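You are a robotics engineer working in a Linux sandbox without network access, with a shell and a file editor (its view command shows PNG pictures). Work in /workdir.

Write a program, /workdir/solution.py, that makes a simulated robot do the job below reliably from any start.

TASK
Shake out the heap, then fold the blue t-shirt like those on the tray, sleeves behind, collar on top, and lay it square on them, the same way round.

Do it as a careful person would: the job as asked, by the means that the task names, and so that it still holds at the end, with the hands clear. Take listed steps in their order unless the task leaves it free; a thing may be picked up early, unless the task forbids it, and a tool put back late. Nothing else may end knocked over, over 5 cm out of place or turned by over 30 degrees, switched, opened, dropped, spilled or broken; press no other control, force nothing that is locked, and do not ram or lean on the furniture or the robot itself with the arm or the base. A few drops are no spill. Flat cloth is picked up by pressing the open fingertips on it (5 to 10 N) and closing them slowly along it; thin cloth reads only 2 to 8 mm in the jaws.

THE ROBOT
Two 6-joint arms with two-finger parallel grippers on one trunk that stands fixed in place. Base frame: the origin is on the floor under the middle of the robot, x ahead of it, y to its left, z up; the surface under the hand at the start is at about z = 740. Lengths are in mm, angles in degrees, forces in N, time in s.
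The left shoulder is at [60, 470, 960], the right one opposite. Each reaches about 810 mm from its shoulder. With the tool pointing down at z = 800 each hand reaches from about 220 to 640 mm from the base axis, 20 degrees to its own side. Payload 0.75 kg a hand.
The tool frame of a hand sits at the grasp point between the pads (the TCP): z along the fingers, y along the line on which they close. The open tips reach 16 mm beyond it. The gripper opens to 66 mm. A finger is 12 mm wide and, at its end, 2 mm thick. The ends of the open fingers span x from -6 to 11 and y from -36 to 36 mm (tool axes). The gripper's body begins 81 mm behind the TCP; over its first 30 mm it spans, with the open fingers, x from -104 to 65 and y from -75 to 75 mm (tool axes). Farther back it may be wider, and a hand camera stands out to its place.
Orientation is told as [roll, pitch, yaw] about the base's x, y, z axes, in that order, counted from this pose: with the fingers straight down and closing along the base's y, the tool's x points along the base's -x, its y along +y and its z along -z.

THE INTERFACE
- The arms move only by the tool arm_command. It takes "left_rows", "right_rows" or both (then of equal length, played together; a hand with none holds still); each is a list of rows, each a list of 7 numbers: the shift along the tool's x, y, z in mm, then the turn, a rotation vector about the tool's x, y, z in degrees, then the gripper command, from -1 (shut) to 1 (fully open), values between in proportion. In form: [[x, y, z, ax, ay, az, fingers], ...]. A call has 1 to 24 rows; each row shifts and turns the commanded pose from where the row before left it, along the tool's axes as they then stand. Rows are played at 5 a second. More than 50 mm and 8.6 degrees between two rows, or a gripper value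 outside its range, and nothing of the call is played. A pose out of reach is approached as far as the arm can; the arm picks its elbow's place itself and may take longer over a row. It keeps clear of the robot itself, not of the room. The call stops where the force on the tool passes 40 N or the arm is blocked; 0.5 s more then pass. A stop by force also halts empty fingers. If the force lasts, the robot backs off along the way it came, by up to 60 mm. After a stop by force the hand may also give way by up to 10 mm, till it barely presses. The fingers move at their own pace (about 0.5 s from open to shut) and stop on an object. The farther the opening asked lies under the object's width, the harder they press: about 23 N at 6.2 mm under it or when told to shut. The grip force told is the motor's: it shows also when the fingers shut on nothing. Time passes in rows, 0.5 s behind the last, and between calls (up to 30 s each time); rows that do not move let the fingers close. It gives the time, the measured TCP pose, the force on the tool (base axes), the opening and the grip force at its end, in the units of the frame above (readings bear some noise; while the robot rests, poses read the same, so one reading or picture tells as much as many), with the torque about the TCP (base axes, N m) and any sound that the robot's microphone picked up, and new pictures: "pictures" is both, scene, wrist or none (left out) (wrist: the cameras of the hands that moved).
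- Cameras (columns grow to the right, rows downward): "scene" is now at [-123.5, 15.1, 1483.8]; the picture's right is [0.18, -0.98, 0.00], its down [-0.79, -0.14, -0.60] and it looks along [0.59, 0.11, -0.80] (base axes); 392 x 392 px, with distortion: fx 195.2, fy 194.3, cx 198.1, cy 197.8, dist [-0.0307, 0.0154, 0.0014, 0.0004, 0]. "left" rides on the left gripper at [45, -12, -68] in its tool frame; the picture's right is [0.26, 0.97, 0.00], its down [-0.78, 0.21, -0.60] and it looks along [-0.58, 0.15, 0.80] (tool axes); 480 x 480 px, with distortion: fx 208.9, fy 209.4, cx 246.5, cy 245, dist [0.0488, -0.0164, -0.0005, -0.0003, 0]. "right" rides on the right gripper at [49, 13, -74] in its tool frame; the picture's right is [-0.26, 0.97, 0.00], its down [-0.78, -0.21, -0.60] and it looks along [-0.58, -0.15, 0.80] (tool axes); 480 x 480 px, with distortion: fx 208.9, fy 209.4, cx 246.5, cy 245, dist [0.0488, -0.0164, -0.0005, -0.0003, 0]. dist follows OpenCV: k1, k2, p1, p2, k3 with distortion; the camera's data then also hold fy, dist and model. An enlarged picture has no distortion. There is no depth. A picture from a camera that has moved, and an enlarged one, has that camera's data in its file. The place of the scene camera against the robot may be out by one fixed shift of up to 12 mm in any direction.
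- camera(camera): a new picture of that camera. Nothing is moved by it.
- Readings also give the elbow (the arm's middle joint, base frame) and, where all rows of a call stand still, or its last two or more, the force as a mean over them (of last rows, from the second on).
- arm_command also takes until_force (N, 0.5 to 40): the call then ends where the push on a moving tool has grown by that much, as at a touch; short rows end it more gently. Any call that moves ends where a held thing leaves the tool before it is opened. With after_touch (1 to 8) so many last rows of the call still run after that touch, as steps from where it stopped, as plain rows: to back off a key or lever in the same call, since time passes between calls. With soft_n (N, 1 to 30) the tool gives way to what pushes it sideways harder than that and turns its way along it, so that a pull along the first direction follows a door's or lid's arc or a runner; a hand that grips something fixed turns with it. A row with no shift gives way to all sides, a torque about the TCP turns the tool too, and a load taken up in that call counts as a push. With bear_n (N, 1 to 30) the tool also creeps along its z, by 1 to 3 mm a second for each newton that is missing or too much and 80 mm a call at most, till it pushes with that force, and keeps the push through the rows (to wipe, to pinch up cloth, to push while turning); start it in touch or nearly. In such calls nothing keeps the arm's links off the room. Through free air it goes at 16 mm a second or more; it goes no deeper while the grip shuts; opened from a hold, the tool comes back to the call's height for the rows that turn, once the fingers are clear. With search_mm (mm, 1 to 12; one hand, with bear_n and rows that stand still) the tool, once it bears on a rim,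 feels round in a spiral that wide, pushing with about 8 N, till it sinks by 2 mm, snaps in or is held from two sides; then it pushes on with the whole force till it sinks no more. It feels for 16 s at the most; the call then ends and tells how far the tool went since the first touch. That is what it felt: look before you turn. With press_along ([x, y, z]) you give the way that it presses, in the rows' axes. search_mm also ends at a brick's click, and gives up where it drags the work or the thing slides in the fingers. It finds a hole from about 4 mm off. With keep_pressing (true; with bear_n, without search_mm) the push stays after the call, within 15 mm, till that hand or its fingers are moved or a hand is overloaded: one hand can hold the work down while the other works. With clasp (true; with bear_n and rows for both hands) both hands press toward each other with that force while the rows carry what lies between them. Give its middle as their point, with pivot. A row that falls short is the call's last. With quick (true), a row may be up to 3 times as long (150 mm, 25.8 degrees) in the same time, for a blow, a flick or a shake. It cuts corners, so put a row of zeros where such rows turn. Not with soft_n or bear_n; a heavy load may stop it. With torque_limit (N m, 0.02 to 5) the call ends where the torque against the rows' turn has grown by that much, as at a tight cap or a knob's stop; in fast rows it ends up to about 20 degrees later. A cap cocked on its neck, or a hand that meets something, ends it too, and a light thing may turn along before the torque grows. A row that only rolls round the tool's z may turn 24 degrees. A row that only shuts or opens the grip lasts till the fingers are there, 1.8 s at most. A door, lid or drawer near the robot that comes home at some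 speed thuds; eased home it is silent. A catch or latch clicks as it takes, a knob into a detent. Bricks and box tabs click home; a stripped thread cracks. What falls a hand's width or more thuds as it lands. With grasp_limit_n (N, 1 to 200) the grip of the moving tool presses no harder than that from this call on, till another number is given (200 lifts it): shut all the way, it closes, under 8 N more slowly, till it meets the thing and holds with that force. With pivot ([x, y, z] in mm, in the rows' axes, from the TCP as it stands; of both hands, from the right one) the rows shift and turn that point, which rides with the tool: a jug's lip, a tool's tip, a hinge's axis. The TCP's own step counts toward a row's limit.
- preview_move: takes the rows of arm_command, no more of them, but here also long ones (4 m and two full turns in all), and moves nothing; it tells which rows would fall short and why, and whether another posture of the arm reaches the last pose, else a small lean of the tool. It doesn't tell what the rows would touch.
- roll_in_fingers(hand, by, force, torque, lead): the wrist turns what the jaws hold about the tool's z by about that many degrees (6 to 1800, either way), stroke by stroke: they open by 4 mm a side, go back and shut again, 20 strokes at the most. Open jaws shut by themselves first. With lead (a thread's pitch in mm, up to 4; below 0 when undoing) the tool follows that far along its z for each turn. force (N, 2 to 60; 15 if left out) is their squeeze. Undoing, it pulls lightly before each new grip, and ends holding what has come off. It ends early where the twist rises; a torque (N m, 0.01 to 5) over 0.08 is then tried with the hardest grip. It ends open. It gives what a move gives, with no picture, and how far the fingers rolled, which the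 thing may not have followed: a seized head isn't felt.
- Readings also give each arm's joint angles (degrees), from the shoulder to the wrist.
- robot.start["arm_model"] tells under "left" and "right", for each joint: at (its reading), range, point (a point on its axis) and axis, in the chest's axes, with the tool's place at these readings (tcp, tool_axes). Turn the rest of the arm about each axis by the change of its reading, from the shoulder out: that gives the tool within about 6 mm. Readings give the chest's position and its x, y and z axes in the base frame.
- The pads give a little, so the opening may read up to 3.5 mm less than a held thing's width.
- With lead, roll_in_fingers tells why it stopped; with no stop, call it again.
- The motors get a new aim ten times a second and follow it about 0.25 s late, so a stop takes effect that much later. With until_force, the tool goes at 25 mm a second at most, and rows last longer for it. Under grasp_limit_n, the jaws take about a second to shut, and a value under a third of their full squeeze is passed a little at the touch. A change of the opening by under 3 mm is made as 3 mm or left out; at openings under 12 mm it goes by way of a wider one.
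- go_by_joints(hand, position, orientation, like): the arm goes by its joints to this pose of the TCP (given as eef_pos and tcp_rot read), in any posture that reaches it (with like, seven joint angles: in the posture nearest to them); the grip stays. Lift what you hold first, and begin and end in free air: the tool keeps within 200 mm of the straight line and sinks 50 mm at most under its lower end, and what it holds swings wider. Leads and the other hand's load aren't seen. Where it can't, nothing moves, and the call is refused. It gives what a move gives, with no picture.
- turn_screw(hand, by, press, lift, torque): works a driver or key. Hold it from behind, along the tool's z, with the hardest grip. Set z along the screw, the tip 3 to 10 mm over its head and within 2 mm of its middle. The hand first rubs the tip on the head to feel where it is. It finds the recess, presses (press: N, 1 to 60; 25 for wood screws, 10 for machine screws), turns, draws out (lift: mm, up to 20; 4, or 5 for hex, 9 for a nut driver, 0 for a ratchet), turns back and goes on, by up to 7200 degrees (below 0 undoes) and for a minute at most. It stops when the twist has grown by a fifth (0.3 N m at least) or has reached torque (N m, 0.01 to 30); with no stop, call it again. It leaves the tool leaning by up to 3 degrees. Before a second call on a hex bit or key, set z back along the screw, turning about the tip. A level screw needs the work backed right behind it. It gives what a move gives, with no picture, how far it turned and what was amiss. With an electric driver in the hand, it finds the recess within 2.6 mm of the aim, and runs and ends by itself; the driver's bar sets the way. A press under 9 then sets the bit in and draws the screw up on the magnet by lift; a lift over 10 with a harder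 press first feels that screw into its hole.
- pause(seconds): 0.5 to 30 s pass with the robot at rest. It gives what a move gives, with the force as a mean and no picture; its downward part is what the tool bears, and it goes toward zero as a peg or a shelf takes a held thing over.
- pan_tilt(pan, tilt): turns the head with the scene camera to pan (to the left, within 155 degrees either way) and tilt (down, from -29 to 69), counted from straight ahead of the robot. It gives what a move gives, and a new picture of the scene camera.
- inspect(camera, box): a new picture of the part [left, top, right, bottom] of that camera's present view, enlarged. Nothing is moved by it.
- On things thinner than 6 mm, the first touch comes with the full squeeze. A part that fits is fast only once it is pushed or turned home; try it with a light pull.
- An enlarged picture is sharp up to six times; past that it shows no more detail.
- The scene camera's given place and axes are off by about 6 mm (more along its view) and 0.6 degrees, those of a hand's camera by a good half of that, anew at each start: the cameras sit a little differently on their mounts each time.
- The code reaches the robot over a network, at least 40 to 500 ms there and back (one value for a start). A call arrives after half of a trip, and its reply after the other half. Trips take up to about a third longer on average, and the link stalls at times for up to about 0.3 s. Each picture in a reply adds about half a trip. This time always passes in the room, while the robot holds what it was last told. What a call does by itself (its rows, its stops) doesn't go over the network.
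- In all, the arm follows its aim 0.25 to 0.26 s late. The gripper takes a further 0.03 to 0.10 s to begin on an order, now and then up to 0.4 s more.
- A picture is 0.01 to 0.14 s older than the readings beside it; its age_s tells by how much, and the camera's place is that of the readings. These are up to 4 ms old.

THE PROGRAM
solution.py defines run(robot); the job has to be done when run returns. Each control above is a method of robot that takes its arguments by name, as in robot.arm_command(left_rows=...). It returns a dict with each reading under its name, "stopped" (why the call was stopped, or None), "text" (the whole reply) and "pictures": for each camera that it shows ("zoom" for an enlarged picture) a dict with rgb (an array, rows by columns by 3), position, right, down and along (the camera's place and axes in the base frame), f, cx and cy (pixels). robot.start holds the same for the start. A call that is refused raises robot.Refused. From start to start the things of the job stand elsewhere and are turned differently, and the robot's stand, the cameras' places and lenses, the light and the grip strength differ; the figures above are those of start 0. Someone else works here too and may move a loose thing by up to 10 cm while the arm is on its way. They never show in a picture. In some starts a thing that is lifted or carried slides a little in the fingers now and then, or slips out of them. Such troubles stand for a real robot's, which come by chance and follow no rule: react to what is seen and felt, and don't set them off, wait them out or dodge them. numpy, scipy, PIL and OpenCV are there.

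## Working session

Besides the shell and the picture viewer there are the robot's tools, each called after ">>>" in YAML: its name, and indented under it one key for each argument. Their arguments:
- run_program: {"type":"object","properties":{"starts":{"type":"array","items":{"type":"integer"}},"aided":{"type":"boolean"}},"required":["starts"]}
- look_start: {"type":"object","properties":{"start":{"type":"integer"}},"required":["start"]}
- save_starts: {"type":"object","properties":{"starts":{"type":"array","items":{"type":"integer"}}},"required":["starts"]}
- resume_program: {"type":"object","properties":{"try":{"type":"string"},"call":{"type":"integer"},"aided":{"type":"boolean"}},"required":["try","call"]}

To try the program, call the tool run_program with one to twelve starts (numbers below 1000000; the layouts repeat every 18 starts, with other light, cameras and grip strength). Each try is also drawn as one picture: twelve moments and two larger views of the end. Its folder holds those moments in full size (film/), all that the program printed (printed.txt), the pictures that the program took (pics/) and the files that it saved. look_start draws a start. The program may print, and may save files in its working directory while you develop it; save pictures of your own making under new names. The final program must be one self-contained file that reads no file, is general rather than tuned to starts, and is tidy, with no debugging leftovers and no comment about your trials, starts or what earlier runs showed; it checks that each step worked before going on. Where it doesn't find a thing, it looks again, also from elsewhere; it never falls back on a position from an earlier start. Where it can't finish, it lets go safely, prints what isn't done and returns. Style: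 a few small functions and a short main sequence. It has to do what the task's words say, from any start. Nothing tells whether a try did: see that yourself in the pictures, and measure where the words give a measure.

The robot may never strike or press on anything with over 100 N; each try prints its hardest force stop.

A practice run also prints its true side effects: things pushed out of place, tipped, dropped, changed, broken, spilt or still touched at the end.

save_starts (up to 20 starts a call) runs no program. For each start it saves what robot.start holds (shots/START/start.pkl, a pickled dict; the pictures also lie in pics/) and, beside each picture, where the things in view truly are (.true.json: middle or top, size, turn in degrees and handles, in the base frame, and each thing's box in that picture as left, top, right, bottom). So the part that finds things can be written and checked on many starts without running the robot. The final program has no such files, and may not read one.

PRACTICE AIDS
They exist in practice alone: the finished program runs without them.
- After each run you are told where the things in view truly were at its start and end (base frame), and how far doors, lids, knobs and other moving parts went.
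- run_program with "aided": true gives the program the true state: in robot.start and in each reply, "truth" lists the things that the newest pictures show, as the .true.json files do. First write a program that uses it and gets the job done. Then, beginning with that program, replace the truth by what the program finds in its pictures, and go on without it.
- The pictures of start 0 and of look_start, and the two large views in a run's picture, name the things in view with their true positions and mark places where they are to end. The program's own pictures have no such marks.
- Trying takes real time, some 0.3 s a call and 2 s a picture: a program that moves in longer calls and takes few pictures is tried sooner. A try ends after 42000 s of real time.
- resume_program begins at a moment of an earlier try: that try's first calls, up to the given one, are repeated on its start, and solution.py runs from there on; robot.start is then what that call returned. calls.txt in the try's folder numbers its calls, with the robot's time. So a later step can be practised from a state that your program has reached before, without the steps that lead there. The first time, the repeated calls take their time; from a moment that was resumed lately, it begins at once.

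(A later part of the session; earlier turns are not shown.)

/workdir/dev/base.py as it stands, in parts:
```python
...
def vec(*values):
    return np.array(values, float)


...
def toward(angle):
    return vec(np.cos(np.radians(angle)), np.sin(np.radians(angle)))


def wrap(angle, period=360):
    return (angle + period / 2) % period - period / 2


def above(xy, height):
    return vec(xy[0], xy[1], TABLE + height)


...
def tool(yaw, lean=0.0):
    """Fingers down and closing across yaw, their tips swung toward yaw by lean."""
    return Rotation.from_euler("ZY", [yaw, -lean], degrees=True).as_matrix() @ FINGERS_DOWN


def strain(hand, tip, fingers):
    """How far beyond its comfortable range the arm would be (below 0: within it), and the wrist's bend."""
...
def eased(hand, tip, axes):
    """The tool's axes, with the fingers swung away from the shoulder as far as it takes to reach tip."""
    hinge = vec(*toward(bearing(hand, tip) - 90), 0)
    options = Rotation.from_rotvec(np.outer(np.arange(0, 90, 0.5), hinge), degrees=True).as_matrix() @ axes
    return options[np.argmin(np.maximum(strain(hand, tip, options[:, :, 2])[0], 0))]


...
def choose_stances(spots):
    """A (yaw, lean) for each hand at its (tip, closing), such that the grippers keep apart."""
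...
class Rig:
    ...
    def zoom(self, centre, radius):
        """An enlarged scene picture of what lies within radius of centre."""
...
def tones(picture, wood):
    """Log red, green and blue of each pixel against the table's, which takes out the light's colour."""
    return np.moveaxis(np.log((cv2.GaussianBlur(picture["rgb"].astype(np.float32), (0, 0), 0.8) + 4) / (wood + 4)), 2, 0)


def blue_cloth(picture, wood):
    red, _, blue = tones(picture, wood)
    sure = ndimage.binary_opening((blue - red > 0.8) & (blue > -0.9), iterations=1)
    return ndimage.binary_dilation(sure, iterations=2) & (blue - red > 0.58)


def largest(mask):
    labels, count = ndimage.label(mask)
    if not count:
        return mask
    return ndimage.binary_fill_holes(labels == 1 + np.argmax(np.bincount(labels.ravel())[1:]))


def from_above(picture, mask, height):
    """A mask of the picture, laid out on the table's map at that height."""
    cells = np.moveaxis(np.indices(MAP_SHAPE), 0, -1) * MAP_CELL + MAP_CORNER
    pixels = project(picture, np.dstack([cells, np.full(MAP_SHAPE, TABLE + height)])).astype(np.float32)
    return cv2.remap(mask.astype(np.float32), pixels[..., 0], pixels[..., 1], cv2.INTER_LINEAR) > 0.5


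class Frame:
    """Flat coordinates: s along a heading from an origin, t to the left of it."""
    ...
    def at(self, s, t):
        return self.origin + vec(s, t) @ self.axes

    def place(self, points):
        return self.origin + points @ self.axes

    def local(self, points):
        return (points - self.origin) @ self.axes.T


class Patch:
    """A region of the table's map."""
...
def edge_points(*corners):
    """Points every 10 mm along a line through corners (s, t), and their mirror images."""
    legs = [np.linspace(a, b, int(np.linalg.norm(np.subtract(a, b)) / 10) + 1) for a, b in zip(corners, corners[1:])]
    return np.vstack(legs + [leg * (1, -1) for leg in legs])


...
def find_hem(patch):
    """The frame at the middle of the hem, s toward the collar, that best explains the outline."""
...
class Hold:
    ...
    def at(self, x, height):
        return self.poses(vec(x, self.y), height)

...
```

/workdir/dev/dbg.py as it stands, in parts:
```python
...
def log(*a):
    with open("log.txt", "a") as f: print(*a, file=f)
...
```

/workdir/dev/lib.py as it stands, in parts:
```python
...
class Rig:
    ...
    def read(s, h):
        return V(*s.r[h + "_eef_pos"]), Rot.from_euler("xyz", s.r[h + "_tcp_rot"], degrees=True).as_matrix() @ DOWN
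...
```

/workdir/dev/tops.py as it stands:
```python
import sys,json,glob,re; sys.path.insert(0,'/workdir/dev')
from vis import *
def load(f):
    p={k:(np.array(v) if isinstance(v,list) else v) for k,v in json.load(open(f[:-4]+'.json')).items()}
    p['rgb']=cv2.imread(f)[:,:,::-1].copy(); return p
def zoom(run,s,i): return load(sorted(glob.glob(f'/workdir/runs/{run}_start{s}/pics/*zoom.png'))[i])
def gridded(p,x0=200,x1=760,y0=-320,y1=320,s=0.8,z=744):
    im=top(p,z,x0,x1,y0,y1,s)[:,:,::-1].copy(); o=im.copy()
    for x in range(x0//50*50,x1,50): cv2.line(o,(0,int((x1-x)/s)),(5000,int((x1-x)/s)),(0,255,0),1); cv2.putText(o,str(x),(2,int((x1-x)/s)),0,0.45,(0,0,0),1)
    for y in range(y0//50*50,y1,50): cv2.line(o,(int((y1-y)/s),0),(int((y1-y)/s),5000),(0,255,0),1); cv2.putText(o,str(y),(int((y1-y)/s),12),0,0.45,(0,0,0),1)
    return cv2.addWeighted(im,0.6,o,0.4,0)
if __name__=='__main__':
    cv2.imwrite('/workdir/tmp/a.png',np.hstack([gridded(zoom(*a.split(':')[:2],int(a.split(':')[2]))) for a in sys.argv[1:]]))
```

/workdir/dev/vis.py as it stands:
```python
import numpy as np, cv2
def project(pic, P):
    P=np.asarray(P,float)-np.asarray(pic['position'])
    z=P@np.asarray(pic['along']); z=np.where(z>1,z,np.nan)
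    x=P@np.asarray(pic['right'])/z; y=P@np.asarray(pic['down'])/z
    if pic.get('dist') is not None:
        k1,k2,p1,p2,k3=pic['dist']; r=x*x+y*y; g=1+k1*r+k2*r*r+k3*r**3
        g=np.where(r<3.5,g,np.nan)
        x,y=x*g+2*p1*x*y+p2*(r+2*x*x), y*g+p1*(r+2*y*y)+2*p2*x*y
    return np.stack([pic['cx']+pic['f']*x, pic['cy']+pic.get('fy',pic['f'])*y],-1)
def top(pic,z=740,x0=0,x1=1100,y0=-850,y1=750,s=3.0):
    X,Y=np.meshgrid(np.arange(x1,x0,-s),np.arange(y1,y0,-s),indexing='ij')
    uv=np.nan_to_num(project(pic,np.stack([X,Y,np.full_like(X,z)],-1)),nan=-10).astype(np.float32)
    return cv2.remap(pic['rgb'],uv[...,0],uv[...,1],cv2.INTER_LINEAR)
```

View /workdir/tmp/a.png

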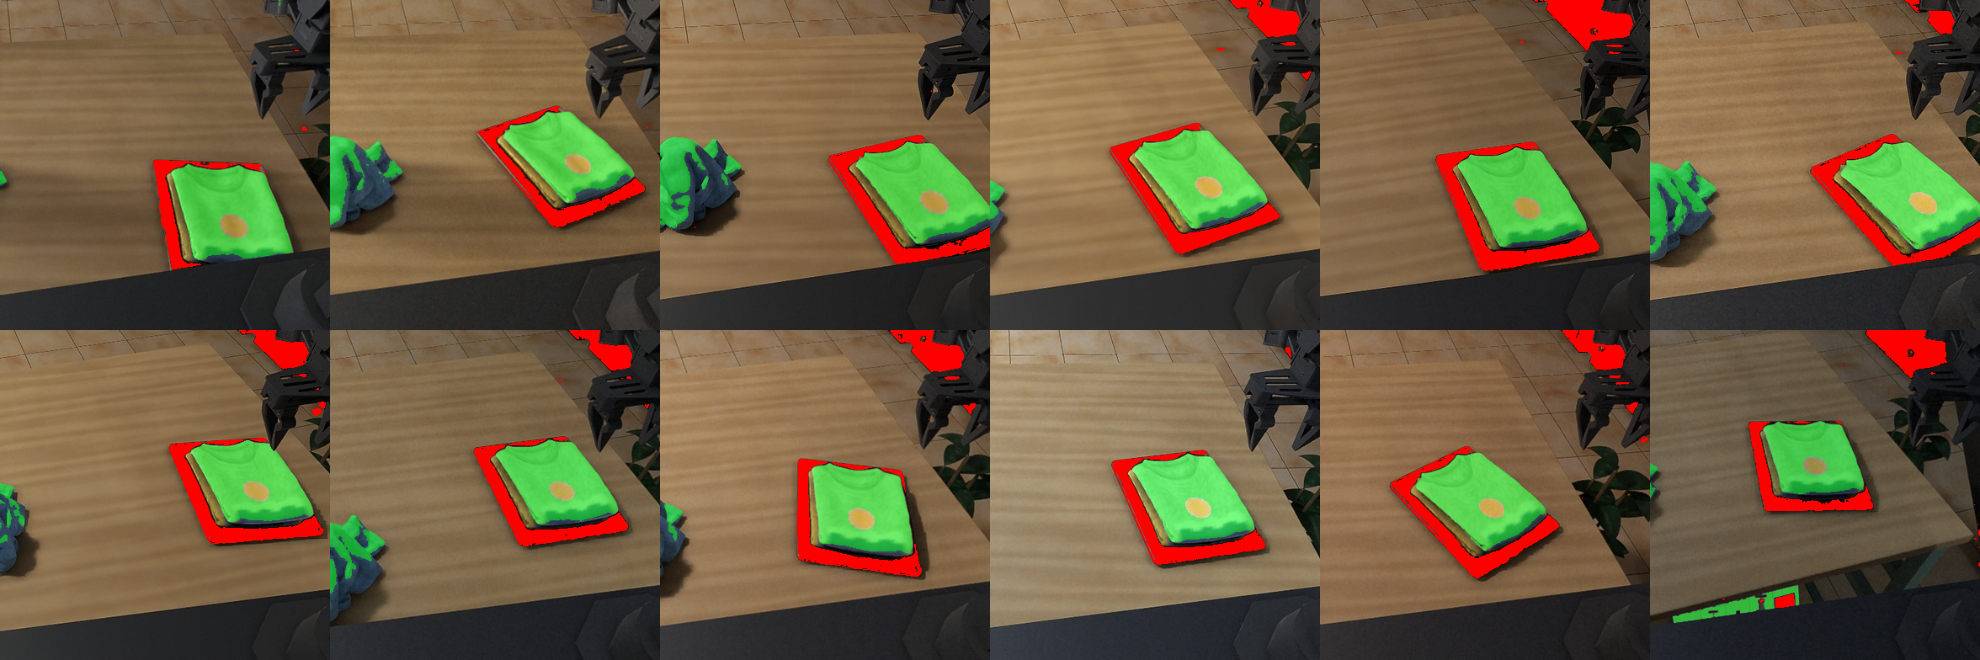

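```bash
cd /workdir
cat > dev/t_sun.py <<'E'
import sys; sys.path.insert(0,'/workdir/dev')
from tops import zoom
from base import *
import re
for s in (0,6,7,8,11,17):
  for i in (4,6):
    L=open(f'runs/013_start{s}/log.txt').read(); st=eval(re.search("STATE (.*)",L).group(1))
    p=zoom('013',s,i); p['position']=p['position']-st['shift']; wood=vec(*st['wood'])
    r,g,b=tones(p,wood); M=largest(from_above(p,blue_cloth(p,wood),6)); P=Patch(M)
    m=(b-r<-0.35)&(r>-0.2); S=Patch(largest(from_above(p,m,6)&M))
    f=find_hem(P) if i==4 else Frame(P.cells[:,0].min(),S.centre[1],0); Lc=f.local(P.cells); sl=f.local(S.centre)
    top=Lc[np.abs(Lc[:,1]-sl[1])<80,0].max(); t=Lc[np.abs(Lc[:,0]-(top-(250 if i==4 else 210)))<4,1]
    print(s,i,'area',P.area,'sun',S.area,sl.round(),'collar-sun',round(top-sl[0]),'edges',round(t.min()-sl[1]),round(t.max()-sl[1]),'sleeves',round(Lc[:,1].min()-sl[1]),round(Lc[:,1].max()-sl[1]),np.median((b-r)[m]).round(2),np.median(r[m]).round(2))
E
python3 dev/t_sun.py
cat > dev/t_arr.py <<'E'
import sys; sys.path.insert(0,'/workdir/dev')
from base import *
def lean(h,xy,z):
    R=eased(h,above(xy,z),tool(0)); return round(np.degrees(np.arccos(-R[2,2]))), round(float(strain(h,above(xy,z),R[:,2])[0]))
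out=edge_points((0,5),(0,168),(30,205),(110,245),(215,165),(232,52))
for th,y in [(-25,60),(-35,50),(-35,80),(-45,70),(-45,100),(-55,110)]:
    o=vec(290,y)+150*toward(th+90); f=Frame(*o,th)
    sp={'left':(above(f.at(20,-98),0),th+90),'right':(above(f.at(180,-98),0),th+90)}
    c=choose_stances(sp)
    print('half',th,y,o.round(),'end',lean('right',f.at(0,-150),10),'start',lean('left',f.at(300,150),285),lean('right',f.at(300,-150),285),'grips',[v[0][:2].round().tolist() for v in sp.values()],{h:(round(wrap(v[0]-th)),v[1]) for h,v in c.items()},'ymax',f.place(out)[:,1].max().round(),'xmin',f.place(out)[:,0].min().round())
    for g in (Frame(465,-205,-72),Frame(455,-220,-80),Frame(465,-220,-65)):
        L=np.abs(g.local(f.place(out)))-(135,112); cl=np.linalg.norm(np.maximum(L,0),axis=1).min()
        print('    tray',g.origin,g.angle,'clear',round(cl),*(['far',lean('left',g.at(-95,105),220),'near',lean('left',g.at(-95,-85),60),g.at(-95,-85).round(),'high',lean('left',g.at(-95,-90),440)] if th==-25 else []))
E
python3 dev/t_arr.py
```

```text
0 4 area 126480.0 sun 1008.0 [245.  -4.] collar-sun 142 edges -149 162 sleeves -231 229 -0.57 0.21
0 6 area 77612.0 sun 1148.0 [81.  0.] collar-sun 145 edges -156 166 sleeves -202 220 -0.62 0.19
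6 4 area 138480.0 sun 1100.0 [259.   3.] collar-sun 144 edges -169 159 sleeves -240 240 -0.55 0.21
6 6 area 83892.0 sun 1204.0 [84.  0.] collar-sun 150 edges -170 164 sleeves -232 230 -0.6 0.19
7 4 area 140980.0 sun 1016.0 [267.  -1.] collar-sun 142 edges -164 160 sleeves -252 236 -0.52 0.2
7 6 area 81056.0 sun 1124.0 [83.  0.] collar-sun 145 edges -169 159 sleeves -215 235 -0.59 0.16
8 4 area 130484.0 sun 988.0 [241.  -4.] collar-sun 147 edges -157 163 sleeves -220 238 -0.55 0.22
8 6 area 82624.0 sun 1152.0 [80.  0.] collar-sun 158 edges -167 167 sleeves -209 239 -0.58 0.2
11 4 area 134528.0 sun 1000.0 [268.  -8.] collar-sun 143 edges -158 155 sleeves -206 237 -0.54 0.21
11 6 area 78912.0 sun 1148.0 [88.  0.] collar-sun 150 edges -171 157 sleeves -203 199 -0.62 0.19
17 4 area 138316.0 sun 1048.0 [264.  -6.] collar-sun 141 edges -157 162 sleeves -246 233 -0.54 0.23
17 6 area 79152.0 sun 1176.0 [90.  0.] collar-sun 140 edges -164 162 sleeves -206 228 -0.6 0.19
half -25 60 [353. 196.] end (0, -4) start (42, -1) (33, -1) grips [[330.0, 99.0], [475.0, 31.0]] {'left': (1, 15), 'right': (125, 40)} ymax 372.0 xmin 282.0
    tray [ 465. -205.] -72 clear 14 far (50, 0) near (27, -1) [ 355. -141.] high (62, 0)
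    tray [ 455. -220.] -80 clear 28 far (58, -1) near (27, -1) [ 355. -141.] high (62, -1)
    tray [ 465. -220.] -65 clear 18 far (49, -2) near (34, -1) [ 348. -170.] high (69, 0)
half -35 50 [376. 173.] end (0, -13) start (58, -1) (20, -1) grips [[336.0, 81.0], [467.0, -11.0]] {'left': (0, 15), 'right': (143, 40)} ymax 324.0 xmin 280.0
    tray [ 465. -205.] -72 clear 0
    tray [ 455. -220.] -80 clear 0
    tray [ 465. -220.] -65 clear 0
half -35 80 [376. 203.] end (4, -1) start (53, -2) (24, -2) grips [[336.0, 111.0], [467.0, 19.0]] {'left': (3, 15), 'right': (135, 40)} ymax 354.0 xmin 280.0
    tray [ 465. -205.] -72 clear 9
    tray [ 455. -220.] -80 clear 26
    tray [ 465. -220.] -65 clear 17
half -45 70 [396. 176.] end (2, -1) start (69, 1) (10, -1) grips [[341.0, 93.0], [454.0, -21.0]] {'left': (2, 15), 'right': (164, 40)} ymax 300.0 xmin 272.0
    tray [ 465. -205.] -72 clear 0
    tray [ 455. -220.] -80 clear 0
    tray [ 465. -220.] -65 clear 0
half -45 100 [396. 206.] end (9, -1) start (64, -1) (15, -1) grips [[341.0, 123.0], [454.0, 9.0]] {'left': (-6, 15), 'right': (156, 40)} ymax 330.0 xmin 272.0
    tray [ 465. -205.] -72 clear 11
    tray [ 455. -220.] -80 clear 24
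    tray [ 465. -220.] -65 clear 22
half -55 110 [413. 196.] end (11, -1) start (72, 7) (4, 0) grips [[344.0, 123.0], [436.0, -8.0]] {'left': (4, 15), 'right': (176, 40)} ymax 292.0 xmin 262.0
    tray [ 465. -205.] -72 clear 9
    tray [ 455. -220.] -80 clear 17
    tray [ 465. -220.] -65 clear 24
```

```bash
cd /workdir && for s in 3 7; do grep -v "zoom\|STATE" runs/012_start$s/log.txt | cut -c1-130 | tail -22; done; grep -B6 "^stretch" runs/013_start6/log.txt | cut -c1-230
```

```text
  .5 t=5.4  l [334.4, 477.2, 1017.0] [-0.3, -0.3, 0.4] F[6.5, 0.3, 2.3] o=66.1 r [329.8, -479.5, 1013.9] [1.1, -0.2, -0.6] F[5.1, 
tray [443.0, -434.0, 746.0] -67.0 0 [441.0, -440.0, 776.0] -65.0
axis [-0.25372552 -0.1077001  -0.9612617 ]
  .7 t=8.3  r [570.1, -378.9, 827.9] [-15.4, 1.0, -67.1] F[2.5, -0.1, 2.1] o=23.8
  .8 t=9.5  r [569.8, -378.3, 769.8] [-15.4, 1.0, -67.1] F[2.6, 0.1, 2.2] o=23.8
  .9 t=11.1 bear r [568.3, -378.6, 758.9] [-15.2, 1.0, -67.1] F[6.5, 2.5, 7.8] o=23.4
  .10 t=12.1  r [568.7, -378.6, 759.3] [-15.0, 0.8, -67.2] F[7.6, 0.9, 8.9] o=5.2
tray [443.0, -434.0, 746.0] -67.0 0 [441.0, -440.0, 776.0] -65.0
  .12 t=15.2  r [634.2, -268.7, 760.6] [6.4, 7.2, -88.6] F[-8.0, -5.7, 8.5] o=4.2
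goal [ 500. -250.    0.]
tray [503.0, -277.0, 746.0] -87.0 0 [498.0, -282.0, 774.0] -86.0
  .14 t=18.4  r [680.8, -314.9, 759.1] [-8.2, 22.8, -146.4] F[-5.4, -0.1, 5.5] o=4.5
goal [ 620. -200.  -60.]
tray [596.0, -214.0, 746.0] -139.0 0 [588.0, -212.0, 776.0] -139.0
  .16 t=21.7  r [574.9, -380.3, 760.5] [-14.5, -0.1, -68.0] F[14.8, 3.2, 6.3] o=5.2
goal [ 443. -434.   23.]
tray [448.0, -433.0, 746.0] -68.0 0 [444.0, -441.0, 776.0] -67.0
  .18 t=22.8  r [570.3, -381.7, 758.0] [-15.8, 0.0, -67.5] F[0.1, -0.9, 3.4] o=16.4
  .19 t=24.2  r [579.2, -375.5, 864.1] [-12.3, -1.0, -67.4] F[-1.7, -0.1, -3.0] o=16.1
  .20 t=25.7  r [331.4, -483.1, 1010.8] [-0.3, 0.2, -0.4] F[5.1, 0.8, 2.5] o=66.1
tray [444.0, -434.0, 746.0] -67.0 0 [440.0, -442.0, 776.0] -67.0
real 30.590312957763672
  .5 t=5.1  l [333.6, 471.9, 1012.6] [-0.9, 0.0, 0.2] F[4.6, -0.2, 2.0] o=66.0 r [326.9, -472.5, 1018.3] [1.0, -0.1, -0.3] F[5.9, 
tray [390.0, -464.0, 746.0] -83.0 0 [385.0, -469.0, 776.0] -82.0
axis [-0.2735828  -0.03359174 -0.9612617 ]
  .7 t=8.3  r [521.0, -439.1, 827.7] [-15.9, 1.2, -82.9] F[0.9, 0.1, 2.2] o=24.2
  .8 t=9.6  r [522.1, -439.3, 768.7] [-16.2, 1.2, -82.9] F[-1.7, -0.6, 2.2] o=24.2
  .9 t=11.2 bear r [521.3, -439.5, 757.9] [-15.6, 1.1, -82.9] F[1.4, -0.2, 7.1] o=23.9
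  .10 t=12.3  r [522.1, -439.3, 757.8] [-15.3, 1.1, -82.9] F[2.3, -0.5, 8.4] o=5.5
tray [387.0, -464.0, 746.0] -83.0 0 [383.0, -470.0, 776.0] -82.0
  .12 t=16.8  r [631.4, -261.1, 760.6] [6.2, 7.5, -89.2] F[-0.8, -3.4, 11.7] o=4.0
goal [ 500. -250.    0.]
tray [501.0, -273.0, 746.0] -89.0 0 [496.0, -278.0, 776.0] -87.0
  .14 t=20.1  r [679.2, -308.8, 760.4] [-8.1, 23.2, -146.7] F[-6.4, -0.8, 8.0] o=4.8
goal [ 620. -200.  -60.]
tray [589.0, -211.0, 746.0] -139.0 0 [580.0, -210.0, 776.0] -138.0
  .16 t=23.8  r [525.9, -431.1, 759.8] [-14.9, 0.5, -83.1] F[10.7, 4.2, 5.6] o=5.0
goal [ 390. -464.    7.]
tray [391.0, -455.0, 746.0] -84.0 0 [385.0, -461.0, 776.0] -83.0
  .18 t=26.0  r [526.5, -430.7, 759.7] [-14.6, 0.6, -83.1] F[4.2, -0.8, -0.7] o=15.9
  .19 t=27.4  r [537.3, -438.8, 865.6] [-18.0, -0.1, -83.1] F[0.8, 1.1, -3.1] o=15.9
  .20 t=28.9  r [330.3, -472.7, 1010.3] [-0.4, 0.5, -0.4] F[4.9, 0.3, 1.3] o=66.0
tray [391.0, -455.0, 746.0] -84.0 0 [385.0, -461.0, 776.0] -83.0
real 33.52667164802551
  .11 t=16.3  l [513.8, 186.3, 1163.1] [18.3, -21.7, -73.2] F[-11.1, 6.0, -7.7] o=2.8 r [515.4, -147.0, 1148.5] [-19.3, -25.0, 74.1] F[0.8, 2.2, -2.9] o=2.2
  .12 t=17.2  l [514.4, 202.2, 1165.5] [17.5, -19.7, -72.9] F[-11.8, 7.2, -9.5] o=2.8 r [515.5, -164.1, 1151.6] [-18.2, -23.3, 73.4] F[-1.8, 0.7, -4.1] o=2.2
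  .13 t=18.3  l [517.9, 217.2, 1159.8] [16.6, -17.9, -72.5] F[4.8, -3.5, 2.8] o=2.8 r [515.6, -178.8, 1154.0] [-17.9, -21.7, 73.4] F[8.6, 6.2, 3.7] o=2.2
  .14 t=19.1  l [520.4, 233.7, 1159.3] [16.0, -16.5, -72.3] F[13.1, -7.1, 7.6] o=2.8 r [517.3, -196.9, 1151.5] [-16.7, -19.5, 72.5] F[2.8, 2.8, -2.2] o=2.2
  .15 t=19.9  l [519.4, 252.3, 1158.3] [14.5, -14.4, -71.6] F[-5.0, 1.6, -5.8] o=2.8 r [517.4, -212.3, 1152.0] [-16.2, -17.8, 72.6] F[3.0, 2.1, -1.6] o=2.2
  .16 t=20.8  l [518.7, 264.3, 1161.0] [14.5, -13.6, -72.2] F[12.7, -8.3, 7.7] o=2.8 r [515.4, -224.2, 1152.5] [-15.2, -16.3, 72.5] F[4.4, 4.2, -0.3] o=2.2
stretch 515 495
```

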